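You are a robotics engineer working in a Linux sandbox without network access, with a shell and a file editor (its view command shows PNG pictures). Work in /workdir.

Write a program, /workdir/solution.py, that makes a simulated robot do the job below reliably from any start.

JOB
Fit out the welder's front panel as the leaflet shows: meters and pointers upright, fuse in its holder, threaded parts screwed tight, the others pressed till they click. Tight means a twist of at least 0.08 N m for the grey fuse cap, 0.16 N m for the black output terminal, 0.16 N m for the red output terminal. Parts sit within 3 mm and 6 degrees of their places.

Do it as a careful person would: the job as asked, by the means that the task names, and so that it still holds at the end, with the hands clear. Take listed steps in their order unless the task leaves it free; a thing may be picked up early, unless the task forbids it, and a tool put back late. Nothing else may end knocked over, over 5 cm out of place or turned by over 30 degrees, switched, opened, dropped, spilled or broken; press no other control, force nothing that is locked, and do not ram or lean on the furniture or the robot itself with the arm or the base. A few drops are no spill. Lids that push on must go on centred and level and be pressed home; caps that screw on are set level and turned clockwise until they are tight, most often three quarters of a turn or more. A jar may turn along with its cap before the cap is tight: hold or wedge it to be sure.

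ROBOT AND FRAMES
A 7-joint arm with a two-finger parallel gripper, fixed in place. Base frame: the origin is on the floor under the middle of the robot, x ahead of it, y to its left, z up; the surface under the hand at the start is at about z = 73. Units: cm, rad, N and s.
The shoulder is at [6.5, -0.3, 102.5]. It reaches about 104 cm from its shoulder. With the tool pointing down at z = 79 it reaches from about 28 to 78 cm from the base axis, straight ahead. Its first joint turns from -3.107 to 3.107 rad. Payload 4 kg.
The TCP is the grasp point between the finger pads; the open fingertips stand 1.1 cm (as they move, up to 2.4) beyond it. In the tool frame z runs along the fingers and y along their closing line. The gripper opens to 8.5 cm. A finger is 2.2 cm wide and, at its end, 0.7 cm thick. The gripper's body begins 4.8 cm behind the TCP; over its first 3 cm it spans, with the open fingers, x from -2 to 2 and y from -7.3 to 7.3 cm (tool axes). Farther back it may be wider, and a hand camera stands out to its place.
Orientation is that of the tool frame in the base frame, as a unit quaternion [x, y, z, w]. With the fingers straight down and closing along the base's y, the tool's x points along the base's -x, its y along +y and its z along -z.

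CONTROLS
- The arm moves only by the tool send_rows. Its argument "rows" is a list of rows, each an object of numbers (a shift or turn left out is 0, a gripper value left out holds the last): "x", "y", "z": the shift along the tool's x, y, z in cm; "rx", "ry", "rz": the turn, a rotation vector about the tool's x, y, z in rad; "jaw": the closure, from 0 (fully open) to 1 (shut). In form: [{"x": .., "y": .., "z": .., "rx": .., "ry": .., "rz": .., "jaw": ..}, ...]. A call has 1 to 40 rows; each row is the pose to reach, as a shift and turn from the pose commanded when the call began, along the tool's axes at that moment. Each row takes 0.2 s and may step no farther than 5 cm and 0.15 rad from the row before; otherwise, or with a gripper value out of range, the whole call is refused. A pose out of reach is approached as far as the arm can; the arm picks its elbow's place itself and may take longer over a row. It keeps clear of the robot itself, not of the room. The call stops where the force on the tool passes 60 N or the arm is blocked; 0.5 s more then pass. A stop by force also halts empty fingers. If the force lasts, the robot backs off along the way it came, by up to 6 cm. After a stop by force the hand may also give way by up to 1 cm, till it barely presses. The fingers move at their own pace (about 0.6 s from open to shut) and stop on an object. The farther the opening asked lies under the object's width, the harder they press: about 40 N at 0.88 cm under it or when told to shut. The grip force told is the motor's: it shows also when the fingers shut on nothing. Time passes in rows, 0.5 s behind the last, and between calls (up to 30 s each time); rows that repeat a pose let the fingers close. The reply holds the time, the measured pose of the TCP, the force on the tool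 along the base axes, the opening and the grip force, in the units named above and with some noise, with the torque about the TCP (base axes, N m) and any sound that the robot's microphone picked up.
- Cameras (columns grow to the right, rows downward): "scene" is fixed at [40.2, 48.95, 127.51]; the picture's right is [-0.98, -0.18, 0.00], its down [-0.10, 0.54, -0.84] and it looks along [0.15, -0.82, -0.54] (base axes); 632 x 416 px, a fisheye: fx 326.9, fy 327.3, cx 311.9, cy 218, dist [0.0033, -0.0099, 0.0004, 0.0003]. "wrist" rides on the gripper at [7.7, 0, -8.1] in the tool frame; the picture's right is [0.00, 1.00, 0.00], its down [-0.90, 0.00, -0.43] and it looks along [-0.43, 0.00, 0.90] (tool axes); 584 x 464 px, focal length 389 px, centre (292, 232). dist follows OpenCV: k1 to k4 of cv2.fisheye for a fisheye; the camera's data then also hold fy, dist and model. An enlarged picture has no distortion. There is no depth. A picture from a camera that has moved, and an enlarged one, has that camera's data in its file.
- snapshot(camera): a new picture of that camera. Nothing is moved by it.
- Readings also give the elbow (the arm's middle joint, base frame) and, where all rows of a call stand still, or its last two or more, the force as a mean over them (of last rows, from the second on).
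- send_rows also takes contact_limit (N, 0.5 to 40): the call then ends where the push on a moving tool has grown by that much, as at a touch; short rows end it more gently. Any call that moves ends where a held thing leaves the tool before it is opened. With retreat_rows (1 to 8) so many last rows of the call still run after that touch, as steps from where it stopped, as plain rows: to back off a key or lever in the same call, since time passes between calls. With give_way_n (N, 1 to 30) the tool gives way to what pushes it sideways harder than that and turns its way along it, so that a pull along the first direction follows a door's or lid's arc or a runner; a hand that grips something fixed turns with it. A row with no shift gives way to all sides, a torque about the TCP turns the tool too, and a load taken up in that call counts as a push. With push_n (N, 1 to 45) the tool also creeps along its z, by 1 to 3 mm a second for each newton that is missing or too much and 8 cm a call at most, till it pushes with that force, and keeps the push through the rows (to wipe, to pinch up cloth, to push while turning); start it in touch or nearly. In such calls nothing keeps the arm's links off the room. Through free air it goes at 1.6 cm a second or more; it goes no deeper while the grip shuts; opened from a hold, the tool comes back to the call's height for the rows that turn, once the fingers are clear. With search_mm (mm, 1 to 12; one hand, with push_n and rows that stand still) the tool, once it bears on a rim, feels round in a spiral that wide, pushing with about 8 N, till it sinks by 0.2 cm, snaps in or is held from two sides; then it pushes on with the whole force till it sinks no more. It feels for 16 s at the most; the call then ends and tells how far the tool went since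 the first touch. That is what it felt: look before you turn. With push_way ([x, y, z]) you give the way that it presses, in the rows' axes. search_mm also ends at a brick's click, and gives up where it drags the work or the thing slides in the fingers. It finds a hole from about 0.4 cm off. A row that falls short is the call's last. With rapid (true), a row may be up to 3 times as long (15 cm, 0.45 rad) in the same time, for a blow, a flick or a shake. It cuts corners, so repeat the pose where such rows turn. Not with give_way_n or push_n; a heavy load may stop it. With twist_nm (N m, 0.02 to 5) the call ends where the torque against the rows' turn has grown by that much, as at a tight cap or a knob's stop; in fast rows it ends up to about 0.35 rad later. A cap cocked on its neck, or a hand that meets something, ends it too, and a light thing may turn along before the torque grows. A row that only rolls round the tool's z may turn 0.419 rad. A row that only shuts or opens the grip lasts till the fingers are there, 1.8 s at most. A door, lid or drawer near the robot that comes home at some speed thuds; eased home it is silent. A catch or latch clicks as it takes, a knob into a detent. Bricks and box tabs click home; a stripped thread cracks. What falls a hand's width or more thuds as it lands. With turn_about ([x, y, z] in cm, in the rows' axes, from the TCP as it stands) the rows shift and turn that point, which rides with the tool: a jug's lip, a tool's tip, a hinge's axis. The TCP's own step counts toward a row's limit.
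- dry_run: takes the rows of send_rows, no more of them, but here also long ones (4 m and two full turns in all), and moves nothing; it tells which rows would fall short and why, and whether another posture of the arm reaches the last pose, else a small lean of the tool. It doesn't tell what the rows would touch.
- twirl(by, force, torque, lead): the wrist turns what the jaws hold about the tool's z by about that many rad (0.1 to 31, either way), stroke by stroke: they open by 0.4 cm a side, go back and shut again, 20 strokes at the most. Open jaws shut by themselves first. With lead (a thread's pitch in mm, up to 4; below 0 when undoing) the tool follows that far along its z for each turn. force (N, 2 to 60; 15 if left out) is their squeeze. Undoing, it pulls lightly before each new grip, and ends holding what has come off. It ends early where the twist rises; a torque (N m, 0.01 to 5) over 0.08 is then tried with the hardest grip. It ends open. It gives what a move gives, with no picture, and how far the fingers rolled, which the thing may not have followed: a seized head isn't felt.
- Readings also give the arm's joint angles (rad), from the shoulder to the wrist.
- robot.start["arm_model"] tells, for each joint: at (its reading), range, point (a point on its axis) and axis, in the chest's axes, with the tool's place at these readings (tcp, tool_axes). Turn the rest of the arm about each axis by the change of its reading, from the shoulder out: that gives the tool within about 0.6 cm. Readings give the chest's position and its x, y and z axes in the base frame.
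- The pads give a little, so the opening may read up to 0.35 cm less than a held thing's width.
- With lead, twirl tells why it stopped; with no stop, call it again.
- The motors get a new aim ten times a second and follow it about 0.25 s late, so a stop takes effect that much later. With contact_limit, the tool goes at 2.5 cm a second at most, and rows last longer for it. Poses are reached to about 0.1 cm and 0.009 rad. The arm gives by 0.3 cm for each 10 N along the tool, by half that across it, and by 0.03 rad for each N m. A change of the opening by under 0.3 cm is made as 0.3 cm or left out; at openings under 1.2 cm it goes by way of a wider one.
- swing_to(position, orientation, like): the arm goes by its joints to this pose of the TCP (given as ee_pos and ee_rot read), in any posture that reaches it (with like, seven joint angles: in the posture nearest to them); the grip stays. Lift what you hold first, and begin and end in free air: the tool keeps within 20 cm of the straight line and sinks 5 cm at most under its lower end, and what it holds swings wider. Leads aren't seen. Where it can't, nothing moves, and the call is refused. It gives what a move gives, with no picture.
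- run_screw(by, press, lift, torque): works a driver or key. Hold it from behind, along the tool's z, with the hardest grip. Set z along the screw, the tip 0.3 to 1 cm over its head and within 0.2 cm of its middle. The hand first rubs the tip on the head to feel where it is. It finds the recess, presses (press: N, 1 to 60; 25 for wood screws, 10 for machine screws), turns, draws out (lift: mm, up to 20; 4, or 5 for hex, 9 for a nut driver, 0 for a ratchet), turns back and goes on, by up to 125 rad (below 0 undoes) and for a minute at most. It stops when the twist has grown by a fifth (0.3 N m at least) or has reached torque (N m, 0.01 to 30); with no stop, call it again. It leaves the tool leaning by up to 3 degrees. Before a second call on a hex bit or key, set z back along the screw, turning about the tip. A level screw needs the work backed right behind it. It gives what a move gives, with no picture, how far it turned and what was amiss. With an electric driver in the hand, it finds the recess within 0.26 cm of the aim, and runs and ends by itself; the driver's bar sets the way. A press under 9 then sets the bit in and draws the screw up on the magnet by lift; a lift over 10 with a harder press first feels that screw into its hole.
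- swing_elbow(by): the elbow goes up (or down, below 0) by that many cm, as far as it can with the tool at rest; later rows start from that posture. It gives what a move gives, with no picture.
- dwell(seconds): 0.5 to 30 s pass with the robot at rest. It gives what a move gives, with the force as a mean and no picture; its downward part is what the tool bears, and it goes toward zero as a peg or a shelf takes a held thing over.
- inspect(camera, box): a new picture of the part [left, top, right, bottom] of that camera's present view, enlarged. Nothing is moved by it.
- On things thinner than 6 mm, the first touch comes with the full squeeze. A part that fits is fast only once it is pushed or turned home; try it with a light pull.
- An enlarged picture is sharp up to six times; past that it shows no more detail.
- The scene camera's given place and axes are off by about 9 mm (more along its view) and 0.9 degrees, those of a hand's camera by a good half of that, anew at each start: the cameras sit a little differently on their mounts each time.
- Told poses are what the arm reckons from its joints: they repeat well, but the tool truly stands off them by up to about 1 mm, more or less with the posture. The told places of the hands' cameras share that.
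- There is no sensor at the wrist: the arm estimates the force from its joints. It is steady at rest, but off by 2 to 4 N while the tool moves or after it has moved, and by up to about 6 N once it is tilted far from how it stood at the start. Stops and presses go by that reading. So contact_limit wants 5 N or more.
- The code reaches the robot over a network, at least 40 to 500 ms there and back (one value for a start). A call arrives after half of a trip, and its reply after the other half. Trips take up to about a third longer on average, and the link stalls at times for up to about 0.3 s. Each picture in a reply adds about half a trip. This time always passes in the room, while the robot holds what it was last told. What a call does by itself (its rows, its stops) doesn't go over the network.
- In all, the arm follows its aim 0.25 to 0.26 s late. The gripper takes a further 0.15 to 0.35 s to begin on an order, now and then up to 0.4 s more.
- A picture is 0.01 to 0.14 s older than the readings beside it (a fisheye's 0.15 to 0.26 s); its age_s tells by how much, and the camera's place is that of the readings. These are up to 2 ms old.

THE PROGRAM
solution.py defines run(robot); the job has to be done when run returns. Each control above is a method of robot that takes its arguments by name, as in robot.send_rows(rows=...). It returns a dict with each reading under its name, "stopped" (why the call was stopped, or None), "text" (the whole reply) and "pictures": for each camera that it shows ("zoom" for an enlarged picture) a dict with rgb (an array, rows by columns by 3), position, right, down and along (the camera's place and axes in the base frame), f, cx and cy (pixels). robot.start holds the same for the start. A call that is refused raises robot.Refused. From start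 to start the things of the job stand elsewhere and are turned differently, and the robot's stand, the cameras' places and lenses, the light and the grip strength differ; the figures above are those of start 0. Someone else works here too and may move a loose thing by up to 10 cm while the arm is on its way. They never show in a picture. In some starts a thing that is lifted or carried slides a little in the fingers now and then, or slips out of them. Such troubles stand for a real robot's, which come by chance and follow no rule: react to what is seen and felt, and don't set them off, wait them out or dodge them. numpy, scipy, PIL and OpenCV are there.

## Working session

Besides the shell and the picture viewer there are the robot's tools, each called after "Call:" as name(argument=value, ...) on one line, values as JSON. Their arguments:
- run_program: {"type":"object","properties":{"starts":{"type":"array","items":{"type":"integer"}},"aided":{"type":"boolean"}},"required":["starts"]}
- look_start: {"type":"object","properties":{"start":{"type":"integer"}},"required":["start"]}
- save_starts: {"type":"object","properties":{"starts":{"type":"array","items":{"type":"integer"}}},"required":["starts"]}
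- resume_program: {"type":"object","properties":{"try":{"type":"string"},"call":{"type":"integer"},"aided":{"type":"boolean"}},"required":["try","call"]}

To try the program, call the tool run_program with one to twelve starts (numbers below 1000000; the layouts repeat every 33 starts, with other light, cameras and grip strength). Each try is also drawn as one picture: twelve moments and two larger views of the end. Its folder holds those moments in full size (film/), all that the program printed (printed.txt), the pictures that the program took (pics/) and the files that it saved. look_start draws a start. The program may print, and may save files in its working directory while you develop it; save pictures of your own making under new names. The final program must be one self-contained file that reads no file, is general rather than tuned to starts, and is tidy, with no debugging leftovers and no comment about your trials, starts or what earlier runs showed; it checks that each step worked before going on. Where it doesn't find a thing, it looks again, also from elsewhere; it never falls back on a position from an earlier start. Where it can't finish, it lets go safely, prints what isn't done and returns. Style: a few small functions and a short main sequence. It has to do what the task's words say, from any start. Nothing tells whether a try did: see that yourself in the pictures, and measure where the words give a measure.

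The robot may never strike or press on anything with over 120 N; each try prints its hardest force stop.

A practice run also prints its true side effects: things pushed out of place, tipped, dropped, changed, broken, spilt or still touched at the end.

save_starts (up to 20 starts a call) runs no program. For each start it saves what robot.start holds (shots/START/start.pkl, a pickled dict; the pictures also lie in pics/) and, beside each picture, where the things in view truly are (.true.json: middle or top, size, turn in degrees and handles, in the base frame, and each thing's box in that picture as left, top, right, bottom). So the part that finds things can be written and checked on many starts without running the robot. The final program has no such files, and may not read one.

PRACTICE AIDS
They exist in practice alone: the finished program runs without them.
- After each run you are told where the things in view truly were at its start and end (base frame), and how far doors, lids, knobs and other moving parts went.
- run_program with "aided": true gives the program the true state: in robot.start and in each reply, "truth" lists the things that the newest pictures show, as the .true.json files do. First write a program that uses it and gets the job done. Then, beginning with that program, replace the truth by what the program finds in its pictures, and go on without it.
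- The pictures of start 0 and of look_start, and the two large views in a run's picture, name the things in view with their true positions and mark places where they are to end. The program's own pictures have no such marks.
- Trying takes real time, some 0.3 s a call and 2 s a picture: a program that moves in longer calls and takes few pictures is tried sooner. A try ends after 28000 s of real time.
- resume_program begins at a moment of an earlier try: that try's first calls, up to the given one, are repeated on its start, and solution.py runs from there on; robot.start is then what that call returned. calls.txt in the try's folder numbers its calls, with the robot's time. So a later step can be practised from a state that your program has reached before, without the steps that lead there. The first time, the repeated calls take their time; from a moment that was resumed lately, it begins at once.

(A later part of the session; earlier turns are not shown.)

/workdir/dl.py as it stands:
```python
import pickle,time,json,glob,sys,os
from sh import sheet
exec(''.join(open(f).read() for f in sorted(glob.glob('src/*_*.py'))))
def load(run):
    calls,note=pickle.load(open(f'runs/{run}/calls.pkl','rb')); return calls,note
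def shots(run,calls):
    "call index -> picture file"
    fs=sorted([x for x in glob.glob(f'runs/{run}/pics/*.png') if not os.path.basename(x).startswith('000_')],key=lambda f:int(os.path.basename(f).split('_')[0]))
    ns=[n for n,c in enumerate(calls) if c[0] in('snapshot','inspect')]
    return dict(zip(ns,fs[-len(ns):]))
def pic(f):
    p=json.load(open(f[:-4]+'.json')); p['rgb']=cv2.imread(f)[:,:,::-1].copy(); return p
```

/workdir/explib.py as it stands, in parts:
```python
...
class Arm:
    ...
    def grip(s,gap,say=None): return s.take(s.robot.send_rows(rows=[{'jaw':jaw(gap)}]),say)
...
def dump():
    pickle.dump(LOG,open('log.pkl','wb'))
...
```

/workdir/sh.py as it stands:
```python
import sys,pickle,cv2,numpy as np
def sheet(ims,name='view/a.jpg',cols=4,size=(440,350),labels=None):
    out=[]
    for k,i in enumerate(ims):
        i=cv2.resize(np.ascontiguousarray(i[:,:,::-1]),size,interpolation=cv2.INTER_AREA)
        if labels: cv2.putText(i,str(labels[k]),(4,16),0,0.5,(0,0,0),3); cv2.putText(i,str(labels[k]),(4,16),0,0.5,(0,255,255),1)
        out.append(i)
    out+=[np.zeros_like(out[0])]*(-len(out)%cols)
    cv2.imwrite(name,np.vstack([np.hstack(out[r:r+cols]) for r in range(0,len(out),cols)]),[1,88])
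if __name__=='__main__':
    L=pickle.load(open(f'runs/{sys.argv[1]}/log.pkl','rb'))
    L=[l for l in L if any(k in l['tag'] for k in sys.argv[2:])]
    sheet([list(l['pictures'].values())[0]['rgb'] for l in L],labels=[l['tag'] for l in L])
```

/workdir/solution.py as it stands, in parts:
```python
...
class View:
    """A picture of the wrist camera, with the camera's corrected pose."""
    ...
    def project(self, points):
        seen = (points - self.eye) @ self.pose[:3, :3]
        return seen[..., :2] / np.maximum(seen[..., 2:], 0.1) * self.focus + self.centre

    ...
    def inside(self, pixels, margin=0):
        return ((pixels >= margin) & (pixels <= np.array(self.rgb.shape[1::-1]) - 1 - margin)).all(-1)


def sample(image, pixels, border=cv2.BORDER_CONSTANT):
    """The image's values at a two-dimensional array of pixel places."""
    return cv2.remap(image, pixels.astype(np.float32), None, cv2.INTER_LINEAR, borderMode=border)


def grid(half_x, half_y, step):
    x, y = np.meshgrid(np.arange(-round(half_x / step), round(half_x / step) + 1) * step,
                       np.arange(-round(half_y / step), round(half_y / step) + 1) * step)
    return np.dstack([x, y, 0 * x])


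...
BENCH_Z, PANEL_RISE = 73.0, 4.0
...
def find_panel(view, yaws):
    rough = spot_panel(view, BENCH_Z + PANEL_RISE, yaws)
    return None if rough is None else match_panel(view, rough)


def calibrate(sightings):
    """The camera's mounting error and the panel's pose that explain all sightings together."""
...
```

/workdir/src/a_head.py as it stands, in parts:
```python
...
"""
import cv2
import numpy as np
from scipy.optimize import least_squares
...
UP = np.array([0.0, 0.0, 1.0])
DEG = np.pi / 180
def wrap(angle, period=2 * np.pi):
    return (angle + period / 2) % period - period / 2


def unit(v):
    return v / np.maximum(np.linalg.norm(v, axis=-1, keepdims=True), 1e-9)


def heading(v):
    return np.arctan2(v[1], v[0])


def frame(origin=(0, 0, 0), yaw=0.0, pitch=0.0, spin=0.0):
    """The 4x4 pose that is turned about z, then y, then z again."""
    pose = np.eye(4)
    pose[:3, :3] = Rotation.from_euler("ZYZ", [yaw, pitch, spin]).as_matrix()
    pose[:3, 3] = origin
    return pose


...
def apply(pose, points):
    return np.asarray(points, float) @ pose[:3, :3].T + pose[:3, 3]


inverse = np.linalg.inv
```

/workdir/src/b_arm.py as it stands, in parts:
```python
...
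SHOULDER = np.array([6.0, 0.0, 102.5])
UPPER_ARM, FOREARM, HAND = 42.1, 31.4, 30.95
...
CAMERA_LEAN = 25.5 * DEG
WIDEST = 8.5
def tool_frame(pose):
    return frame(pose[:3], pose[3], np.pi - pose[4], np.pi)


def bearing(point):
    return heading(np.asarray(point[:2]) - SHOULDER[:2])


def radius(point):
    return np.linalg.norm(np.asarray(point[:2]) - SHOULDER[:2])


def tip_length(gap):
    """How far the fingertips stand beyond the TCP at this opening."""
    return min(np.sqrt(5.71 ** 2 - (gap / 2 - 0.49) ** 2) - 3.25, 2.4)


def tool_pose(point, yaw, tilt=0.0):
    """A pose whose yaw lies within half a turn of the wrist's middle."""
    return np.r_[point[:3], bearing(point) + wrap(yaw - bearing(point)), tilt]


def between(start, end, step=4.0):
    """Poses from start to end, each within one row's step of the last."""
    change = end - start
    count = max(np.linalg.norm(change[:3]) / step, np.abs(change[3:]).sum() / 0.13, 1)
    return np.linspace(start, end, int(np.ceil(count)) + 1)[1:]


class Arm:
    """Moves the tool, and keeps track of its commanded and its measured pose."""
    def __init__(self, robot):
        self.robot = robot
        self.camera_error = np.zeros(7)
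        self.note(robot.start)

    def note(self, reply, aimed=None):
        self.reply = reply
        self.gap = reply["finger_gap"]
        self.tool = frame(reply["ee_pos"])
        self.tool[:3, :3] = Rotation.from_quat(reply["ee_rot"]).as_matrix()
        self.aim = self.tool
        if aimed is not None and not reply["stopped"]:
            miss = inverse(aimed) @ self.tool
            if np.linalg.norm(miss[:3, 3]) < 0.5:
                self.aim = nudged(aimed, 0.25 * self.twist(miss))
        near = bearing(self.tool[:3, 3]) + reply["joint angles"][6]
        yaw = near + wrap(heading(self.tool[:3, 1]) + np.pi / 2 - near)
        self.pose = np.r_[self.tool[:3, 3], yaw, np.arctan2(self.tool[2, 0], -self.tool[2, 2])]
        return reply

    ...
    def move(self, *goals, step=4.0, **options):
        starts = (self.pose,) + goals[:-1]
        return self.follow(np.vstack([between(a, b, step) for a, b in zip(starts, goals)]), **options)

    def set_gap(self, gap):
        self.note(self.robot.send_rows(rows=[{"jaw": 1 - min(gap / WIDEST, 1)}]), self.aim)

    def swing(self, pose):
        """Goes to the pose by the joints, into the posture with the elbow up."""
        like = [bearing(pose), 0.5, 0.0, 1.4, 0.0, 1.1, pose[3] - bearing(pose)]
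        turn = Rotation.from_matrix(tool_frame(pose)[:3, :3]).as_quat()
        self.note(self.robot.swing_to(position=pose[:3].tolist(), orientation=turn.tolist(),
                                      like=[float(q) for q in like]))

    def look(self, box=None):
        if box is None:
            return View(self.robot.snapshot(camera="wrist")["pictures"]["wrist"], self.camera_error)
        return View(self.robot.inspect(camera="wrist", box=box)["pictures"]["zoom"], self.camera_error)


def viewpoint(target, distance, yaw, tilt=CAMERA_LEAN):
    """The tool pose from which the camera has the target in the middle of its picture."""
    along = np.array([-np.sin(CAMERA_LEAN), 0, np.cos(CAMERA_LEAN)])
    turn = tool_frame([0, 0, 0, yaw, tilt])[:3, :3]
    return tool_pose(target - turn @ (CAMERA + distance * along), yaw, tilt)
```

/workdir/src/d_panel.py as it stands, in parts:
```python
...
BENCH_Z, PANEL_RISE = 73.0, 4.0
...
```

```bash
cd /workdir && cat > src/e_parts.py <<'E'


# ---------------------------------------------------------------- the parts

def drum(colour, r, low, high=None, top=None):
    """A round piece about the z axis; without a height it is a disc."""
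    turns = np.arange(24) * 15 * DEG
    ring = np.column_stack([np.cos(turns), np.sin(turns), 0 * turns])
    return colour, np.vstack([ring * r + low * UP, ring * (top or r) + (high or low) * UP])


def block(colour, xs, ys, zs):
    return colour, np.array([(x, y, z) for z in zs for x in xs for y in ys], float)


def slab(colour, width, depth, *zs):
    return block(colour, (-width / 2, width / 2), (-depth / 2, depth / 2), zs)


@dataclass(eq=False)
class Kind:
    name: str
    pieces: list            # convex pieces from the foot up, each a colour and its corners
    hold: float             # height over the foot at which the pads take it
    entry: float = 0.0      # height of the foot over the panel as it meets its place
    seat: float = 0.0       # and when it is home
    period: float = 0.0     # the turn after which it fits again; 0 where any turn will do
    square: bool = False
    push: float = 25.0
    tight: float = 0.0      # the twist that a threaded part needs, in N m

    def __post_init__(self):
        self.corners = np.vstack([corners for _, corners in self.pieces])
        self.middle = self.corners[:, 2].max() / 2 * UP


def terminal(colour):
    pieces = [drum("brass", 1.15, 0, 1.6), drum(colour, 1.9, 1.6, 3.2), drum("brass", 0.88, 3.2)]
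    return Kind(f"{colour} output terminal", pieces, 2.5, seat=-1.6, push=8, tight=0.16)


def light(colour):
    pieces = [drum("black", 0.8, 0, 1.2), drum("metal", 1.1, 1.2, 1.55), drum(colour, 1.0, 1.55, 2.45),
              drum(colour, 1.0, 2.45, 2.8, 0.7)]
    return Kind(f"{colour} pilot light", pieces, 2.15, seat=-1.2)


def knob(colour, r):
    pieces = [drum("black", r, 0, 1.4), drum(colour, r - 0.05, 1.4, 1.95),
              block("white", (-0.135, 0.135), (0.13 * r, 0.89 * r), [1.96])]
    return Kind(f"{colour} knob", pieces, 1.15, entry=1.5, seat=0.2, period=2 * np.pi)


def dial(width, height):
    bar = (-height / 2, -0.34 * height)
    return [slab("white", width, height, 3.0), block("black", (-width / 2, width / 2), bar, [3.0])]


FUSE = Kind("fuse", [drum("metal", 0.5, 0, 0.85), drum("ivory", 0.48, 0.85, 2.95), drum("metal", 0.5, 2.95, 3.8)],
            3.35, entry=0.8, seat=-1.6, push=8)
CAP = Kind("grey fuse cap", [drum("grey", 1.25, 0, 2.6)], 1.65, entry=2.2, push=8, tight=0.08)
AMMETER = Kind("square ammeter", [slab("black", 4.6, 3.8, 0, 1.8), slab("black", 5.6, 4.8, 1.8, 3.0)] + dial(4.8, 4.0),
               2.7, seat=-1.8, period=2 * np.pi, square=True)
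VOLTMETER = Kind("round voltmeter", [drum("black", 2.1, 0, 1.8), drum("silver", 2.6, 1.8, 3.0)] + dial(3.6, 3.0),
                 2.7, seat=-1.8, period=2 * np.pi)
RECEPTACLE = Kind("remote receptacle", [drum("metal", 1.0, 0, 1.3), drum("metal", 1.4, 1.3, 2.6),
                                        drum("black", 0.95, 2.6)], 2.25, seat=-1.3)
ROCKER = Kind("mains rocker", [slab("black", 2.6, 1.9, 0, 1.6), slab("black", 3.25, 2.55, 1.6, 2.4),
                               ("red", slab("red", 2.5, 1.8, 2.4, 2.75)[1] + np.outer([0, 0, 0, 0, 1, 1, -1, -1], 0.25 * UP))],
              2.45, seat=-1.6, period=2 * np.pi, square=True)
SMALL_KNOB = knob("blue", 1.2)
STAND = Kind("fuse stand", [slab("brown", 3.9, 3.9, 0, 0.4), drum("brown", 1.1, 0.4, 1.6)], 1.0, square=True)
# The leaflet's steps in their order: what goes where on the panel.
STEPS = [(FUSE, 0, -6.4), (CAP, 0, -6.4), (terminal("black"), -5, -11.1), (terminal("red"), 5, -11.1),
         (AMMETER, -4.6, 9.2), (VOLTMETER, 4.6, 9.2),
         (light("green"), -4.6, 4.4), (light("yellow"), 0, 4.4), (light("red"), 4.6, 4.4),
         (RECEPTACLE, 6.4, -6.2), (ROCKER, -6.4, -6.2),
         (SMALL_KNOB, -6.8, -1.2), (knob("orange", 1.9), 0, -1.2), (SMALL_KNOB, 6.8, -1.2)]
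# The panel with its shafts and fuse holder, and the fixture that it is clamped in.
FIXTURE = ([slab("", 23.6, 29.6, -4, -3.2)[1], slab("", 22.5, 28, -4, 0)[1], drum("", 0.85, 0, 0.8)[1] + [0, -6.4, 0]]
           + [drum("", 0.6, 0, 1.5)[1] + [x, -1.2, 0] for x in (-6.8, 0, 6.8)]
           + [slab("", 1.8, 2, 0, 1)[1] + [x, y, 0] for x in (-10.4, 10.4) for y in (-12.2, 4.9)])
# The leaflet's easel, in slices from the foot of its face to its back.
EASEL = [block("", (-21, 21), (y, 19.3), (0, min(2 * y + 2, 26.5)))[1] for y in range(14)]


@dataclass(eq=False)
class Part:
    kind: Kind
    place: tuple = None
    pose: np.ndarray = None
    fitted: bool = False

    @property
    def centre(self):
        return apply(self.pose, self.kind.middle)


def lean(pose):
    """The angle between a part's axis and the vertical."""
    return np.arccos(np.clip(pose[2, 2], -1, 1))


def resting(kind, pose, level):
    """The pose, raised or lowered till the part stands on that level."""
    return frame((level - apply(pose, kind.corners)[:, 2].min()) * UP) @ pose
E
cat > src/f_plan.py <<'E'


# ---------------------------------------------------------------- room for the hand

CELL = 0.2
MAP_CORNER, MAP_SHAPE = np.array([-20.0, -110.0]), (1100, 700)
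MARGINS = (0.2, 0.4, 0.8, 1.6)
CROWDING = (np.inf, 4.0, 0.8, 0.25, 0.0)     # the cost of keeping none, one, ... all of the margins
CARRY_RISE = 7.2                             # a carried foot over the bench: clear of a full panel
PAD_DEPTH = 0.65
BACK_OFF = 8.0


def cells(points):
    return np.clip(np.rint((points[..., :2] - MAP_CORNER) / CELL).astype(np.int32), 0, np.array(MAP_SHAPE[::-1]) - 1)


def disc(r):
    return cv2.getStructuringElement(cv2.MORPH_ELLIPSE, (2 * round(r) + 1,) * 2)


def hand_boxes(gap):
    """The hand as boxes in the tool frame, the fingers first."""
    tip, y = tip_length(gap), gap / 2
    finger = [((-1.1, 1.1), (y, y + 0.7), (tip - 1.2, tip)), ((-1.1, 1.1), (y, y + 1.1), (tip - 3.7, tip - 1.2)),
              ((-1.5, 1.5), (y, y + 2.2), (tip - 5, tip - 3.7)), ((-2, 2), (y, y + 3.1), (-7.8, tip - 5))]
    body = [((-2, 2), (-5, 5), (-7.8, -4.8)), ((-6, 4), (-5.5, 5.5), (-14, -7.8)),
            ((6.3, 10.2), (-1.8, 1.8), (-11.5, -7.4)), ((4, 8.5), (-4.6, 4.6), (-17, -14)),
            ((-4.6, 4.6), (-4.6, 4.6), (-35, -14))]
    return finger + [(xs, (-ys[1], -ys[0]), zs) for xs, ys, zs in finger] + body


@lru_cache(maxsize=None)
def hand_points(gap):
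    points = []
    for box in hand_boxes(gap):
        spacing = 0.55 if box[2][1] > -1 else 1.0 if box[2][1] > -5 else 2.5
        axes = [np.linspace(a, b, int(np.ceil((b - a) / spacing)) + 1) for a, b in box]
        inner = np.stack(np.meshgrid(*axes), -1).reshape(-1, 3)
        points.append(inner[np.isclose(inner[:, :, None], np.array(box)).any((1, 2))])
    return np.vstack(points)


def hand_at(pose, gap):
    return apply(tool_frame(pose), hand_points(round(gap, 1)))


class Relief:
    """A map of how high things stand, widened by each of the margins."""

    def __init__(self, solids):
        heights = np.full(MAP_SHAPE, BENCH_Z, np.float32)
        for corners in sorted(solids, key=lambda c: c[:, 2].max()):
            cv2.fillConvexPoly(heights, cv2.convexHull(cells(corners)), corners[:, 2].max() + 0.1)
        self.layers = np.stack([cv2.dilate(heights, disc(margin / CELL)) for margin in MARGINS])

    def crowding(self, points):
        x, y = cells(points).T
        return CROWDING[(self.layers[:, y, x] < points[:, 2]).all(1).sum()]


def in_reach(pose):
    """Whether the arm gets there with its elbow up and its wrist within range."""
    along = tool_frame(pose)[:3, 2]
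    wrist = pose[:3] - HAND * along - SHOULDER
    span = np.linalg.norm(wrist)
    if not 27 < span < 72.7 or radius(pose) < 24 or abs(pose[3] - bearing(pose)) > 160 * DEG:
        return False
    rise = np.arcsin(wrist[2] / span) - np.arccos((FOREARM ** 2 + span ** 2 - UPPER_ARM ** 2) / (2 * FOREARM * span))
    return np.r_[np.cos(rise) * unit(wrist[:2]), np.sin(rise)] @ along > np.cos(1.95)


def strain(pose):
    """A small cost for postures far from the arm's natural one."""
    turn = abs(pose[3] - bearing(pose))
    return 0.08 * turn + 0.6 * abs(pose[4]) * (1 + turn * (pose[4] > 0.7) * 2)


def backed_off(pose, distance=BACK_OFF):
    return np.r_[pose[:3] - distance * tool_frame(pose)[:3, 2], pose[3:]]


def raised(pose, height):
    return pose + np.r_[height * UP, 0, 0]


def stance_cost(relief, pose, gaps):
    """The cost of going to the pose along the fingers and working the jaws between these gaps."""
    if not (in_reach(pose) and in_reach(backed_off(pose, 5))):
        return np.inf
    points = [hand_at(pose, gap) for gap in gaps] + [hand_at(backed_off(pose, d), max(gaps)) for d in (2, 5)]
    return relief.crowding(np.vstack(points)) + strain(pose)


def holding(hold, target):
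    """The tool pose that brings a part, held so, to the target pose."""
    tool = target @ inverse(hold)
    return tool_pose(tool[:3, 3], heading(tool[:3, 1]) + np.pi / 2, np.arctan2(tool[2, 0], -tool[2, 2]))


def cheapest(options, further_cost):
    """Of (cost, option) pairs, the option whose cost and further cost are least, with that sum."""
    best = (np.inf, None)
    for cost, option in sorted(options, key=lambda pair: pair[0]):
        if cost >= best[0]:
            break
        best = min(best, (cost + further_cost(option), option), key=lambda pair: pair[0])
    return best


# ---------------------------------------------------------------- grips and ways

@dataclass
class Grip:
    pose: np.ndarray
    width: float
    gap: float
    end_tilt: float = None      # the tilt at which the part is set down again; None if it goes to its place


def grip_pose(part, yaw, tilt, shift):
    """Where the tool takes the part from that side, and how wide the part is there."""
    across = np.array([-np.sin(yaw), np.cos(yaw), 0])
    spread = apply(part.pose, part.kind.corners) @ across
    point = apply(part.pose, part.kind.hold * UP)
    point += across * ((spread.max() + spread.min()) / 2 - point @ across) + shift * np.cross(across, UP)
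    depth = PAD_DEPTH if tilt == 0 and lean(part.pose) < 0.3 else 1.0
    pose = backed_off(tool_pose(point, yaw, tilt), tip_length(np.ptp(spread)) - depth)
    lowest = point[2] - depth * np.cos(tilt) - 1.1 * abs(np.sin(tilt))
    floor = apply(part.pose, part.kind.corners)[:, 2].min()
    return raised(pose, max(floor + 0.17 - lowest, 0)), np.ptp(spread)


def grip_options(part, now):
    """Every grip on the part, with what it costs in care and in further handling."""
    kind, axis = part.kind, part.pose[:3, 2]
    on_end = abs(axis[2]) > 0.9
    standing = on_end and axis[2] > 0
    first = heading(part.pose[:3, 0] if on_end else axis)
    for turn in np.arange(24) * 15 * DEG:
        yaw = first + turn
        askew = abs(wrap(turn, np.pi / 2)) if kind.square or not on_end else 0.0
        pitch = np.arctan2(axis[:2] @ [np.cos(yaw), np.sin(yaw)], axis[2])
        in_line = askew < 0.01 and (on_end or abs(np.sin(turn)) < 0.01)
        for tilt, shift in product(np.array([0, -24, -36, 20, 35, 48, 60, 68]) * DEG, (0, -0.5, 0.5)):
            pose, width = grip_pose(part, yaw, tilt, shift)
            left = 1 if standing else 3 if on_end else 2
            ends = [(3 * left, tilt)]
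            if standing and in_line and tilt == 0:
                ends.append((0, None))
            if in_line and not standing:
                swings = (np.pi / 2, -np.pi / 2) if on_end else (pitch,)
                ends += [(3 * left - 3 + 0.6 * abs(tilt + s), tilt + s) for s in swings if -40 < (tilt + s) / DEG < 73]
            cost = 4 * askew + 1.5 * abs(shift) + 0.1 * abs(pose[3] - now[3])
            for (handling, end_tilt), (risk, spare) in product(ends, ((0, 1.6), (1, 0.7))):
                if width + spare <= WIDEST:
                    yield cost + handling + risk, Grip(pose, width, width + spare, end_tilt)


def fitting_targets(part, panel):
    """The poses in which the part would be home."""
    turns = np.arange(0, 2 * np.pi - 0.01, part.kind.period or 15 * DEG)
    return [panel @ frame((*part.place, part.kind.seat), turn) for turn in turns]


def choose_fitting(relief, panel, part, hold, width, now):
    """The cost and the target pose for fitting the part, held so, with the most room for the hand."""
    options = [(0.1 * abs(holding(hold, t)[3] - now[3]), t) for t in fitting_targets(part, panel)]
    return cheapest(options, lambda target: stance_cost(relief, holding(hold, target), (width, width + 0.8)))


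def choose_grip(relief, panel, part, now, failed):
    """The best grip on the part that is unlike those that failed."""
    def further_cost(grip):
        cost = stance_cost(relief, grip.pose, (grip.width, grip.gap))
        cost += sum(4 for pose in failed if np.linalg.norm((pose - grip.pose) * [1, 1, 1, 3, 3]) < 1.2)
        if grip.end_tilt is None and cost < np.inf and part.kind.period:
            hold = inverse(tool_frame(grip.pose)) @ part.pose
            cost += choose_fitting(relief, panel, part, hold, grip.width, grip.pose)[0]
        return cost

    return cheapest(grip_options(part, now), further_cost)[1]


def choose_rest(relief, spots, kind, hold, width, tilt, now):
    """The tool pose at which the part, held so, is best set down on one of the free spots."""
    options = []
    for spot, turn in product(spots, np.arange(-120, 121, 30) * DEG):
        held = tool_frame([0, 0, 0, bearing(spot) + turn, tilt]) @ hold
        target = resting(kind, frame(spot - apply(held, kind.middle)) @ held, BENCH_Z)
        pose, outward = holding(hold, target), target[:2, 2] @ unit(spot[:2] - SHOULDER[:2])
        cost = 0.03 * np.linalg.norm(spot[:2] - now[:2]) + 0.03 * abs(radius(spot) - 52) + outward + 1
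        options.append((cost, pose))
    return cheapest(options, lambda pose: stance_cost(relief, pose, (width, min(width + 1.6, WIDEST))))[1]


def choose_way(relief, start, goal, points):
    """Waypoints on which the arm can take these points (in the tool frame) clear of everything."""
    def further_cost(way):
        poses = np.vstack([between(a, b, 2.5) for a, b in zip([start] + way, way)])[:-1]
        if not all(radius(pose) > 22 and np.linalg.norm(pose[:3] - HAND * tool_frame(pose)[:3, 2] - SHOULDER) < 73
                   for pose in poses):
            return np.inf
        return relief.crowding(np.vstack([apply(tool_frame(pose), points) for pose in poses])) if len(poses) else 0

    def inward(pose, r, z):
        return np.r_[SHOULDER[:2] + r * unit(pose[:2] - SHOULDER[:2]), z, pose[3:]]

    ways = [[goal]]
    for z in max(start[2], goal[2]) + np.array([0, 5, 12, 24]):
        ways.append([inward(start, radius(start), z), inward(goal, radius(goal), z), goal])
        for r in (60, 50, 42):
            ends = [inward(pose, min(r, max(radius(pose), 42)), z) for pose in (start, goal)]
            ways.append([ends[0], inward((ends[0] + ends[1]) / 2, r, z), ends[1], goal])
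            ways.append([inward(start, radius(start), z)] + ways[-1][:3] + [inward(goal, radius(goal), z), goal])
    options = [(0.02 * np.linalg.norm(np.diff([start] + way, axis=0)[:, :3], axis=1).sum() + 0.01 * len(way), way)
               for way in ways]
    return cheapest(options, further_cost)[1]
E
python3 - <<'E'
s=open('/workdir/src/a_head.py').read()
s=s.replace('import cv2\n','from dataclasses import dataclass\nfrom functools import lru_cache\nfrom itertools import product\n\nimport cv2\n',1)
open('/workdir/src/a_head.py','w').write(s)
E
cat t3.py | head -40
```

```text
from dl import *
L=pickle.load(open('runs/006_start1/log.pkl','rb')); fix=np.load('fix1.npy')[:7]
P=frame([55.35,2.4,73.02],-np.pi/2)
def box(im,v,T,x0,x1,y0,y1,z0,z1,col,s):
    c=np.array([[x,y,z] for x in(x0,x1) for y in(y0,y1) for z in(z0,z1)]); uv=(v.project(apply(T,c))+.5)*s-.5
    for a in range(8):
        for b in (1,2,4):
            if not a&b: cv2.line(im,tuple(uv[a].round().astype(int)),tuple(uv[a|b].round().astype(int)),col,1,cv2.LINE_AA)
ims=[]
for k,(x,y) in ((9,(50,80)),(9,(310,80)),(1,(80,0)),(5,(290,30))):
    v=View(L[k]['pictures']['wrist'],fix); s=4; im=cv2.resize(v.rgb,None,fx=s,fy=s,interpolation=cv2.INTER_CUBIC)
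    box(im,v,P,-12,12,-15.5,15.5,0,0.8,(255,255,0),s)
    for g in (-1,1):
        box(im,v,P,g*9.2,g*11.2,-14,14,0.8,3.7,(0,255,255),s)
        for y0 in (4.9,-12.2): box(im,v,P,g*9.5,g*11.25,y0-1,y0+1,4,4.3,(255,0,255),s)
    ims.append(im[y*s:y*s+480,x*s:x*s+720])
sheet(ims,cols=2,size=(720,480))
```

```bash
cd /workdir && python3 - <<'E'
s=open('src/b_arm.py').read()
s=s.replace('''        near = bearing(self.tool[:3, 3]) + reply["joint angles"][6]
''','''        near = bearing(self.tool[:3, 3]) + reply["joint angles"][4] + reply["joint angles"][6]
''')
s=s.replace('''        self.camera_error = np.zeros(7)
''','''        self.camera_error = np.zeros(7)
        self.part = self.hold = self.width = None      # what is held, its pose in the tool and its width
''')
s=s.replace('''    def look(self, box=None):
        if box is None:
            return View(self.robot.snapshot(camera="wrist")["pictures"]["wrist"], self.camera_error)
        return View(self.robot.inspect(camera="wrist", box=box)["pictures"]["zoom"], self.camera_error)
''','''    def press(self, force, search):
        """Feels for the hole and pushes straight down; tells whether a catch was heard."""
        way = (-self.tool[2, :3]).tolist()
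        return "snap" in self.note(self.robot.send_rows(rows=[{}] * 2, push_n=force, search_mm=search, push_way=way))["text"]

    def look(self):
        picture = self.robot.snapshot(camera="wrist")["pictures"]["wrist"]
        return View({**picture, "tool": self.tool, "gap": self.gap}, self.camera_error)
''')
open('src/b_arm.py','w').write(s)
E
cat > src/h_bench.py <<'E'


# ---------------------------------------------------------------- what is known of the bench

class Bench:
    """The panel, the leaflet, the parts and the free surface, as last seen."""

    def __init__(self, panel, views):
        self.panel = panel
        self.easel = find_easel(views, panel)
        self.parts = [Part(kind, place) for kind, *place in STEPS]
        self.things = self.parts + [Part(STAND)]
        self.bare = np.zeros(MAP_SHAPE, np.uint8)
        for view in views:
            self.update(view)

    def fixed(self):
        return [apply(self.panel, c) for c in FIXTURE] + [apply(self.easel, c) for c in EASEL]

    def solids(self, but=None):
        things = [thing for thing in self.things if thing is not but and thing.pose is not None]
        return self.fixed() + [apply(thing.pose, c) for thing in things for _, c in thing.kind.pieces]

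    def relief(self, but=None):
        return Relief(self.solids(but))

    def spots(self, but):
        """Places on the bench with plenty of bare surface round them."""
        bare = cv2.morphologyEx(self.bare, cv2.MORPH_CLOSE, disc(3 / CELL))
        bare[self.relief(but).layers[0] > BENCH_Z] = 0
        room = cv2.distanceTransform(bare, cv2.DIST_L2, 5) * CELL
        points = apply(frame(self.panel[:3, 3] - PANEL_RISE * UP), grid(50, 60, 2.5).reshape(-1, 3))
        points = points[[38 < radius(point) < 64 for point in points]]
        room = room[tuple(cells(points).T[::-1])]
        return points[room >= min(6.5, room.max() - 0.5)]

    def note_bare(self, view):
        rows, columns = np.indices(MAP_SHAPE)
        points = np.dstack([columns * CELL + MAP_CORNER[0], rows * CELL + MAP_CORNER[1], np.full(MAP_SHAPE, BENCH_Z)])
        self.bare |= sample(green(view.rgb).astype(np.uint8), view.project(points))

    def update(self, view):
        self.note_bare(view)
E
cat > src/i_work.py <<'E'


# ---------------------------------------------------------------- handling

class Setback(Exception):
    """A step did not work and has to be begun again."""


def check_hold(arm):
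    """Makes sure that the part is still between the fingers."""
    if arm.reply["stopped"]:
        arm.set_gap(0)
    if arm.gap < arm.width - 0.6:
        part, arm.part = arm.part, None
        part.pose, part.last = None, arm.pose[:3]
        raise Setback("it slipped out of the fingers")


def go(arm, *goals, **options):
    arrived = arm.move(*goals, **options)
    if arm.part:
        check_hold(arm)
    return arrived


def travel(arm, bench, goal):
    """Takes the hand, open or with its part, to the goal by a clear way."""
    points = hand_points(round(arm.gap, 1) if arm.part else WIDEST)
    if arm.part:
        points = np.vstack([points, apply(arm.hold, arm.part.kind.corners)])
    way = choose_way(bench.relief(arm.part), arm.pose, goal, points)
    if way is None or not go(arm, *way, gap=None if arm.part else WIDEST):
        raise Setback("the hand did not get through")


def lift(arm):
    """Raises the held part to the height at which it is carried."""
    low = apply(arm.tool @ arm.hold, arm.part.kind.corners)[:, 2].min()
    go(arm, raised(arm.pose, max(BENCH_Z + CARRY_RISE - low, 0.1)), step=2.5)


def let_go(arm, spare=0.8):
    """Opens the jaws a little and draws them back along the fingers."""
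    arm.set_gap(arm.gap + spare)
    if arm.part:
        arm.part.pose, arm.part = arm.tool @ arm.hold, None
    arm.move(backed_off(arm.pose, max([d for d in (5, 6.5, BACK_OFF) if in_reach(backed_off(arm.pose, d))] or [5])))


def search(arm, bench, part):
    """Looks over the bench, first round the place where the part was last known."""
    near = [] if part.last is None else [part.last + offset for offset in ([0, 0, 0], [0, 15, 0], [0, -15, 0])]
    for distance, turn in ((36, 0), (44, 1.2), (30, -1.2)):
        for target in near + survey_targets(bench.panel):
            try:
                travel(arm, bench, lookout(target, distance, turn))
            except Setback:
                continue
            bench.update(arm.look())
            if part.pose is not None:
                return
    raise LookupError(f"the {part.kind.name} is nowhere to be seen")


def aim_at(arm, bench, part):
    """Brings the hand over the part, till a fresh look confirms the grip."""
    looked = False
    for _ in range(7):
        if part.pose is None:
            search(arm, bench, part)
            looked = False
        grip = choose_grip(bench.relief(part), bench.panel, part, arm.pose, part.failed)
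        if grip is None:
            raise Setback("there is no room for the fingers")
        hover = backed_off(grip.pose, BACK_OFF if in_reach(backed_off(grip.pose)) else 5)
        if looked and np.linalg.norm((hover - arm.pose) * [1, 1, 1, 4, 20]) < 2.5:
            return grip, hover
        travel(arm, bench, hover)
        bench.update(arm.look())
        looked = True
    raise Setback("it does not stay in view")


def take(arm, bench, part):
    """Picks the part up and returns the grip."""
    grip, hover = aim_at(arm, bench, part)
    arm.move(hover, backed_off(grip.pose, 5), gap=grip.gap)
    arm.move(grip.pose, contact_limit=7)
    if np.linalg.norm(arm.pose[:3] - grip.pose[:3]) > 0.4:
        part.failed.append(grip.pose)
        raise Setback("the fingers met something")
    arm.set_gap(0)
    if abs(arm.gap - grip.width) > (0.6 if grip.end_tilt is None else 0.4 * grip.width):
        part.failed.append(grip.pose)
        raise Setback("the jaws did not close on it")
    arm.part, arm.width, arm.hold = part, arm.gap, inverse(arm.tool) @ part.pose
    arm.hold[1, 3] -= apply(arm.hold, part.kind.hold * UP)[1]
    lift(arm)
    return grip


def set_down(arm, bench, tilt):
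    """Sets the held part down on a free spot, with the tool at that tilt."""
    part = arm.part
    pose = choose_rest(bench.relief(part), bench.spots(part), part.kind, arm.hold, arm.width, tilt, arm.pose)
    if pose is None:
        raise Setback("there is no free spot for it")
    travel(arm, bench, raised(pose, CARRY_RISE))
    arm.hold = see_held(arm.look(), part.kind, arm.hold)
    low = apply(tool_frame(pose) @ arm.hold, part.kind.corners)[:, 2].min()
    pose = raised(pose, BENCH_Z - low)
    go(arm, raised(pose, 1.2))
    go(arm, raised(pose, -0.1), step=0.3, contact_limit=5)
    let_go(arm, 1.6)


# ---------------------------------------------------------------- fitting

def line_up(arm, bench):
    """Holds the part over its place, allowing for how it sits in the fingers; returns its target."""
    part = arm.part
    for looked in (False, True):
        if looked:
            arm.hold = see_held(arm.look(), part.kind, arm.hold)
        target = choose_fitting(bench.relief(part), bench.panel, part, arm.hold, arm.width, arm.pose)[1]
        if target is None or abs(holding(arm.hold, target)[4]) > 6 * DEG:
            raise Setback("it sits badly in the fingers")
        travel(arm, bench, raised(holding(arm.hold, target), CARRY_RISE - PANEL_RISE - part.kind.seat))
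    return target


def is_fast(arm):
    """Tries the held part with a light pull."""
    start = arm.pose
    arm.move(raised(start, 0.4), step=0.06, contact_limit=6)
    return arm.reply["stopped"] is not None and arm.pose[2] - start[2] < 0.2


def insert(arm, bench):
    """Brings the held part into its place: home, or onto the start of its thread."""
    part, kind = arm.part, arm.part.kind
    for search_mm in (3, 5, 5):
        target = line_up(arm, bench)
        home = holding(arm.hold, target)
        go(arm, raised(home, kind.entry - kind.seat + 0.3), contact_limit=7)
        clicked = arm.press(kind.push, search_mm)
        check_hold(arm)
        short = arm.pose[2] - home[2]
        if short < (0.9 if kind.tight else 0.3) and (kind.push < 20 or clicked or is_fast(arm)):
            return target
        lift(arm)
    raise Setback("it does not go in")


def screw_tight(arm, target, kind):
    """Turns the part that stands on its thread till it is tight."""
    axis = apply(arm.tool @ arm.hold, kind.hold * UP)
    arm.set_gap(arm.width + 0.8)
    arm.part = None
    arm.move(tool_pose(axis + (tip_length(arm.width) - PAD_DEPTH) * UP, arm.pose[3]))
    for _ in range(3):
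        text = arm.note(arm.robot.twirl(by=22, force=20, torque=2 * kind.tight, lead=2))["text"]
        if "twist at the wrist rose" in text:
            return
    raise Setback("it does not get tight")


def fit(arm, bench, part):
    """Fits one part; one that lies badly goes by way of a free spot on the bench."""
    grip = take(arm, bench, part)
    if grip.end_tilt is not None:
        set_down(arm, bench, grip.end_tilt)
        return
    target = insert(arm, bench)
    if part.kind.tight:
        screw_tight(arm, target, part.kind)
    let_go(arm, 0.8 if arm.part else 0)
    part.pose, part.fitted = target, True
    bench.update(arm.look())


def recover(arm, bench):
    """Gets the hand empty and clear, in its natural posture."""
    if arm.part:
        try:
            lift(arm)
            set_down(arm, bench, holding(arm.hold, frame(arm.pose[:3], arm.pose[3] + heading(arm.hold[:3, 0] * [1, -1, 1])))[4])
        except Setback:
            pass
    else:
        let_go(arm, 1.0)
    if abs(arm.reply["joint angles"][4]) > 2 or abs(arm.reply["joint angles"][2]) > 1.6:
        arm.move(raised(arm.pose, 20))
        arm.swing(lookout(bench.panel[:3, 3], 42))
E
cat > src/j_main.py <<'E'


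# ---------------------------------------------------------------- the job

def around(way, r, z=BENCH_Z):
    return np.r_[SHOULDER[:2] + r * np.array([np.cos(way), np.sin(way)]), z]


def lookout(target, distance, turn=0.0):
    """A pose within reach from which the camera looks down on the target, or out to it."""
    way = bearing(target)
    target = around(way, np.clip(radius(target), 42, 92))
    poses = [viewpoint(target, distance + extra, way + turn * (extra == 0), CAMERA_LEAN + extra * 0.06) for extra in range(9)]
    return next(filter(in_reach, poses), poses[-1])


def survey_targets(panel):
    """Points whose surroundings cover the bench round the panel."""
    spread = ((-0.75, 48), (-0.5, 76), (0.0, 70), (0.5, 76), (0.75, 48), (0.0, 44))
    return [around(bearing(panel[:3, 3]) + turn, r) for turn, r in spread]


def first_sight(arm):
    """Looks out from above till the panel shows."""
    arm.move(np.r_[arm.pose[:2], 110, arm.pose[3:]], gap=WIDEST)
    ways = [np.clip(bearing(arm.pose), -0.5, 0.5), 0.0, 0.7, -0.7, 1.4, -1.4]
    arm.swing(lookout(around(ways[0], 54), 46))
    for r, way in product((54, 68, 42), ways):
        arm.move(lookout(around(way, r), 46))
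        found = find_panel(arm.look(), way + np.arange(-170, -10, 2) * DEG)
        if found:
            return found[0]
    raise LookupError("the panel is nowhere to be seen")


def survey(arm):
    """Finds the panel, corrects the camera on it and takes stock of the bench."""
    panel = first_sight(arm)
    way, middle = bearing(panel[:3, 3]), apply(panel, [0, -1, 0])
    close = [viewpoint(middle, distance, way + turn * DEG, tilt * DEG)
             for turn, tilt, distance in ((-100, 0, 34), (0, 0, 30), (0, 25.5, 28), (100, 15, 32))]
    views = []
    for pose in [lookout(target, 43) for target in survey_targets(panel)] + close:
        arm.move(pose)
        arm.robot.dwell(seconds=0.5)
        views.append(arm.look())
    yaws = heading(panel[:3, 0]) + np.array([-2, 0, 2]) * DEG
    sightings = [(view, *found) for view in views for found in [find_panel(view, yaws)] if found]
    arm.camera_error, panel = calibrate(sightings)
    return Bench(panel, [View(view.picture, arm.camera_error) for view in views])


def run(robot):
    arm = Arm(robot)
    bench = survey(arm)
    for part in bench.parts:
        for _ in range(8):
            try:
                fit(arm, bench, part)
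            except Setback as setback:
                print(f"{part.kind.name}: {setback}")
                recover(arm, bench)
            if part.fitted:
                break
        else:
            break
    print("not done:", [part.kind.name for part in bench.parts if not part.fitted])
E
python3 - <<'E'
s=open('/workdir/src/e_parts.py').read()
s=s.replace('''    fitted: bool = False
''','''    last: np.ndarray = None             # where it was when it went out of sight
    failed: list = field(default_factory=list)
    fitted: bool = False
''')
open('/workdir/src/e_parts.py','w').write(s)
s=open('/workdir/src/a_head.py').read()
s=s.replace('import dataclass\n','import dataclass, field\n',1)
open('/workdir/src/a_head.py','w').write(s)
E
cat > src/g_see.py <<'E'


# ---------------------------------------------------------------- seeing the parts

def green(rgb):
    r, g, b = np.moveaxis(rgb.astype(np.float32), -1, 0)
    return (g > 1.2 * r + 5) & (g > 1.1 * b + 5)
E
cat > dev/names.py <<'E'


TRUE_NAME = {'panel fuse': 'fuse', 'large orange knob': 'orange knob', 'small blue knob': 'blue knob', 'red mains rocker': 'mains rocker'}
KINDS = {k.name: k for k in [s[0] for s in STEPS] + [STAND]}
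def true_pose(t):
    k = KINDS[TRUE_NAME.get(t['name'], t['name'])]
    p = frame((0, 0, 0), t['yaw'] * DEG, t['tilt'] * DEG if t['tilt'] > 45 else 0)
    p[:3, 3] = np.array(t['centre']) - p[:3, :3] @ k.middle
    return k, p
def true_things(truth):
    return [true_pose(t) for t in truth if TRUE_NAME.get(t['name'], t['name']) in KINDS]
E
cat > dev/stub.py <<'E'


def _truth(view):
    return ROBOT.calls[view.picture['call']][2].get('truth', [])
def find_easel(views, panel):
    l = [t for c in ROBOT.calls for t in c[2].get('truth', []) if t['name'] == 'panel leaflet'][-1]
    return frame([*l['centre'][:2], 73], l['yaw'] * DEG) @ frame([0, -9.65, 0])
def _update(self, view):
    self.note_bare(view)
    seen = [(k, p) for k, p in true_things(_truth(view))]
    for th in sorted(self.things, key=lambda t: (not t.fitted, t.pose is None)):
        c = [i for i, (k, p) in enumerate(seen) if k is th.kind]
        if th.pose is not None and th.kind is SMALL_KNOB:
            other = [o for o in self.things if o.kind is th.kind and o is not th and o.pose is not None]
            c = [i for i in c if all(np.linalg.norm(seen[i][1][:3, 3] - o.pose[:3, 3]) > 1 for o in other)]
            c.sort(key=lambda i: np.linalg.norm(seen[i][1][:3, 3] - th.pose[:3, 3]))
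        if c:
            p = seen.pop(c[0])[1]
            if not th.fitted: th.pose = resting(th.kind, p, 73) if apply(p, th.kind.corners)[:, 2].min() < 73.4 else p
        elif th.pose is not None and not th.fitted and view.inside(view.project(th.centre), 60):
            th.last, th.pose = th.centre, None
Bench.update = _update
def see_held(view, kind, hold):
    tool = view.picture['tool']
    c = [p for k, p in true_things(_truth(view)) if k is kind and np.linalg.norm(p[:3, 3] - tool[:3, 3]) < 7]
    if not c or lean(tool @ hold) > 0.3: return hold
    new = inverse(tool) @ c[0]; new[1, 3] = hold[1, 3]
    return new
E
cat > dev/log.py <<'E'


import pickle, time, traceback, sys
class Logged:
    def __init__(s, robot):
        s.robot, s.start, s.Refused, s.calls = robot, robot.start, robot.Refused, []
        s.calls.append(('start', {}, {k: v for k, v in robot.start.items() if k != 'pictures'}, ''))
    def __getattr__(s, name):
        def call(**kw):
            f = sys._getframe(1); where = []; part = ''
            while f and f.f_code.co_name != 'run':
                where.append(f.f_code.co_name)
                if f.f_code.co_name == 'fit': part = f.f_locals['part'].kind.name
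                f = f.f_back
            tag = part + '|' + '<'.join(w for w in where if w not in ('follow', 'move', 'go', 'fit'))
            try:
                r = getattr(s.robot, name)(**kw)
            except s.Refused as e:
                s.calls.append((name, kw, {'refused': str(e)}, tag)); raise
            for p in (r.get('pictures') or {}).values(): p['call'] = len(s.calls)
            s.calls.append((name, kw, {k: v for k, v in r.items() if k != 'pictures'}, tag))
            return r
        return call
NOTE = []
def _noting(name, what):
    f = globals()[name]
    def g(*a, **k):
        r = f(*a, **k); NOTE.append((name, len(ROBOT.calls) - 1, what(r, *a))); return r
    globals()[name] = g
_noting('calibrate', lambda r, s: (r, len(s)))
_noting('find_easel', lambda r, *a: r)
_noting('see_held', lambda r, v, kind, hold: (kind.name, hold, r))
_noting('choose_grip', lambda r, relief, panel, part, *a: (part.kind.name, part.pose, r and vars(r)))
_update0 = Bench.update
def _upd(self, view, *a):
    r = _update0(self, view, *a); NOTE.append(('update', view.picture['call'], [(t.kind.name, t.pose, t.fitted) for t in self.things])); return r
Bench.update = _upd
_print = print
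def print(*a): _print(f'[{len(ROBOT.calls) - 1}]', *a)
_run = run
def run(robot):
    global ROBOT
    ROBOT = Logged(robot); t = time.time(); c = time.process_time()
    try:
        _run(ROBOT)
    except Exception:
        print(traceback.format_exc())
    pickle.dump((ROBOT.calls, NOTE), open('calls.pkl', 'wb'))
    print('real', round(time.time() - t), 'cpu', round(time.process_time() - c))
E
cat > build.sh <<'E'
#!/bin/bash
# build.sh [dev modules...]  : src/*.py + dev/NAME.py ... -> solution.py
cd /workdir; cat src/*_*.py > solution.py; for m in "$@"; do cat dev/$m.py >> solution.py; done
python3 -m py_compile solution.py && wc -l solution.py
E
chmod +x build.sh
python3 - <<'E'
s=open('/workdir/dl.py').read()
s=s.replace("sorted(glob.glob('src/*_*.py'))))","sorted(glob.glob('src/*_*.py'))+['dev/names.py']))")
open('/workdir/dl.py','w').write(s)
E
cat > t4.py <<'E'
from dl import *
for s in (0,3,7,11,17,22):
    calls,note=load(f'011_start{s}'); err,panel=note[0]
    T=[t for c in calls for t in c[2].get('truth',[])]; U={}
    for t in T: U[t['name'],tuple(t['centre'])]=t
    l=[t for t in T if t['name']=='panel leaflet'][-1]
    b=Bench.__new__(Bench); b.panel=panel; b.easel=frame([*l['centre'][:2],73],l['yaw']*DEG)@frame([0,-9.65,0])
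    b.parts=[Part(k,p) for k,*p in STEPS]; b.things=b.parts+[Part(STAND)]
    for k,p in true_things(U.values()): next(t for t in b.things if t.kind is k and t.pose is None).pose=resting(k,p,73)
    out=[]; t0=time.time()
    for part in b.parts:
        g=choose_grip(b.relief(part),panel,part,np.array([50,0,90,0,0.]),[])
        out.append('%s:%s'%(part.kind.name[:7],None if g is None else '%d/%d/%s'%((g.pose[3]-bearing(g.pose))/DEG,g.pose[4]/DEG,'' if g.end_tilt is None else round(g.end_tilt/DEG))))
        part.pose=fitting_targets(part,panel)[0]
    print(s,round(time.time()-t0,1),' '.join(out)); print([in_reach(lookout(t,43)) for t in survey_targets(panel)],[lookout(t,43)[2].round() for t in survey_targets(panel)])
E
python3 t4.py
```

```text
0 2.2 fuse:-10/0/ grey fu:59/0/ black o:-38/20/20 red out:-24/0/ square :-19/0/ round v:12/0/ green p:69/-24/72 yellow :46/-36/60 red pil:111/-36/60 remote :41/0/ mains r:-127/0/ blue kn:31/0/ orange :-36/0/ blue kn:1/0/
[np.True_, np.True_, np.True_, np.True_, np.True_, np.True_] [np.float64(105.0), np.float64(105.0), np.float64(105.0), np.float64(105.0), np.float64(105.0), np.float64(105.0)]
3 1.5 fuse:28/0/ grey fu:58/0/ black o:9/0/ red out:50/0/ square :54/20/20 round v:-2/0/ green p:-115/-36/60 yellow :38/0/0 red pil:-104/-36/60 remote :1/0/ mains r:-1/0/0 blue kn:5/0/ orange :77/0/ blue kn:4/0/
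[np.True_, np.True_, np.True_, np.True_, np.True_, np.True_] [np.float64(105.0), np.float64(105.0), np.float64(105.0), np.float64(105.0), np.float64(105.0), np.float64(105.0)]
7 1.7 fuse:26/-36/54 grey fu:-26/0/ black o:-15/20/20 red out:10/0/ square :61/0/ round v:23/0/ green p:124/-24/72 yellow :-10/59/-36 red pil:157/-36/60 remote :-21/0/ mains r:-17/20/20 blue kn:24/0/ orange :44/0/ blue kn:-5/0/
[np.True_, np.True_, np.True_, np.True_, np.True_, np.True_] [np.float64(105.0), np.float64(105.0), np.float64(105.0), np.float64(105.0), np.float64(105.0), np.float64(105.0)]
11 2.1 fuse:-6/0/ grey fu:-10/0/ black o:-54/0/ red out:-10/0/ square :-44/0/ round v:-29/20/20 green p:-150/-36/60 yellow :134/-36/60 red pil:35/-36/60 remote :-50/0/ mains r:122/0/ blue kn:-6/0/ orange :-36/0/ blue kn:-21/0/
[np.True_, np.True_, np.True_, np.True_, np.True_, np.True_] [np.float64(105.0), np.float64(105.0), np.float64(105.0), np.float64(105.0), np.float64(105.0), np.float64(105.0)]
17 1.4 fuse:45/0/ grey fu:42/0/ black o:-43/0/ red out:-2/0/ square :-37/20/20 round v:-7/0/ green p:105/-36/60 yellow :-108/-24/72 red pil:44/20/20 remote :-30/0/ mains r:57/0/ blue kn:1/0/ orange :-21/0/ blue kn:-105/0/
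[np.True_, np.True_, np.True_, np.True_, np.True_, np.True_] [np.float64(105.0), np.float64(105.0), np.float64(105.0), np.float64(105.0), np.float64(105.0), np.float64(105.0)]
22 2.1 fuse:-53/0/ grey fu:3/20/20 black o:-37/0/ red out:5/0/ square :-3/0/ round v:-126/0/ green p:-47/-24/-24 yellow :-72/20/20 red pil:-67/-36/60 remote :-58/0/ mains r:-41/0/ blue kn:-8/20/20 orange :-51/0/ blue kn:-12/0/
[np.True_, np.True_, np.True_, np.True_, np.True_, np.True_] [np.float64(105.0), np.float64(105.0), np.float64(105.0), np.float64(105.0), np.float64(105.0), np.float64(105.0)]
```

```bash
cd /workdir && python3 - <<'E'
import re
s=open('src/i_work.py').read()
a=s.index('def set_down'); b=s.index('# ---------------------------------------------------------------- fitting')
s=s[:a]+'''def set_down(arm, bench):
    """Sets the held part down on a free spot, upright if the grip allows it."""
    part = arm.part
    for looked in (False, True):
        if looked:
            arm.hold = see_held(arm.look(), part.kind, arm.hold)
        tilt, upright = arm.end_tilt, np.arctan2(arm.hold[0, 2], -arm.hold[2, 2])
        if abs(arm.hold[1, 2]) < 0.3 and abs(upright - tilt) < 0.8:
            tilt = np.clip(upright, *TILT_RANGE)
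        pose = choose_rest(bench.relief(part), bench.spots(part), part.kind, arm.hold, arm.width, tilt, arm.pose)
        if pose is None:
            raise Setback("there is no free spot for it")
        travel(arm, bench, raised(pose, 4))
    go(arm, raised(pose, 1.2))
    go(arm, raised(pose, -0.1), step=0.3, contact_limit=5)
    let_go(arm, 1.6)


'''+s[b:]
s=s.replace('''    arm.part, arm.width, arm.hold = part, arm.gap, inverse(arm.tool) @ part.pose
''','''    arm.part, arm.width, arm.end_tilt = part, arm.gap, grip.end_tilt or 0.0
    arm.hold = inverse(arm.tool) @ part.pose
''')
s=s.replace('set_down(arm, bench, grip.end_tilt)','set_down(arm, bench)')
s=re.sub(r'set_down\(arm, bench, holding.*','set_down(arm, bench)',s)
open('src/i_work.py','w').write(s)
s=open('src/f_plan.py').read()
s=s.replace('BACK_OFF = 8.0\n','BACK_OFF = 8.0\nTILT_RANGE = (-40 * DEG, 73 * DEG)\n').replace('if -40 < (tilt + s) / DEG < 73]','if TILT_RANGE[0] < tilt + s < TILT_RANGE[1]]').replace('cost = 0.03 * np.linalg.norm(spot','cost = 0.04 * np.linalg.norm(spot')
open('src/f_plan.py','w').write(s)
s=open('src/b_arm.py').read()
s=s.replace('''        self.part = self.hold = self.width = None      # what is held, its pose in the tool and its width
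''','''        # What is held: the part, its pose in the tool, its width and the tilt at which it can be set down.
        self.part = self.hold = self.width = self.end_tilt = None
''')
open('src/b_arm.py','w').write(s)
E
./build.sh names stub log
```

```text
1012 solution.py
```

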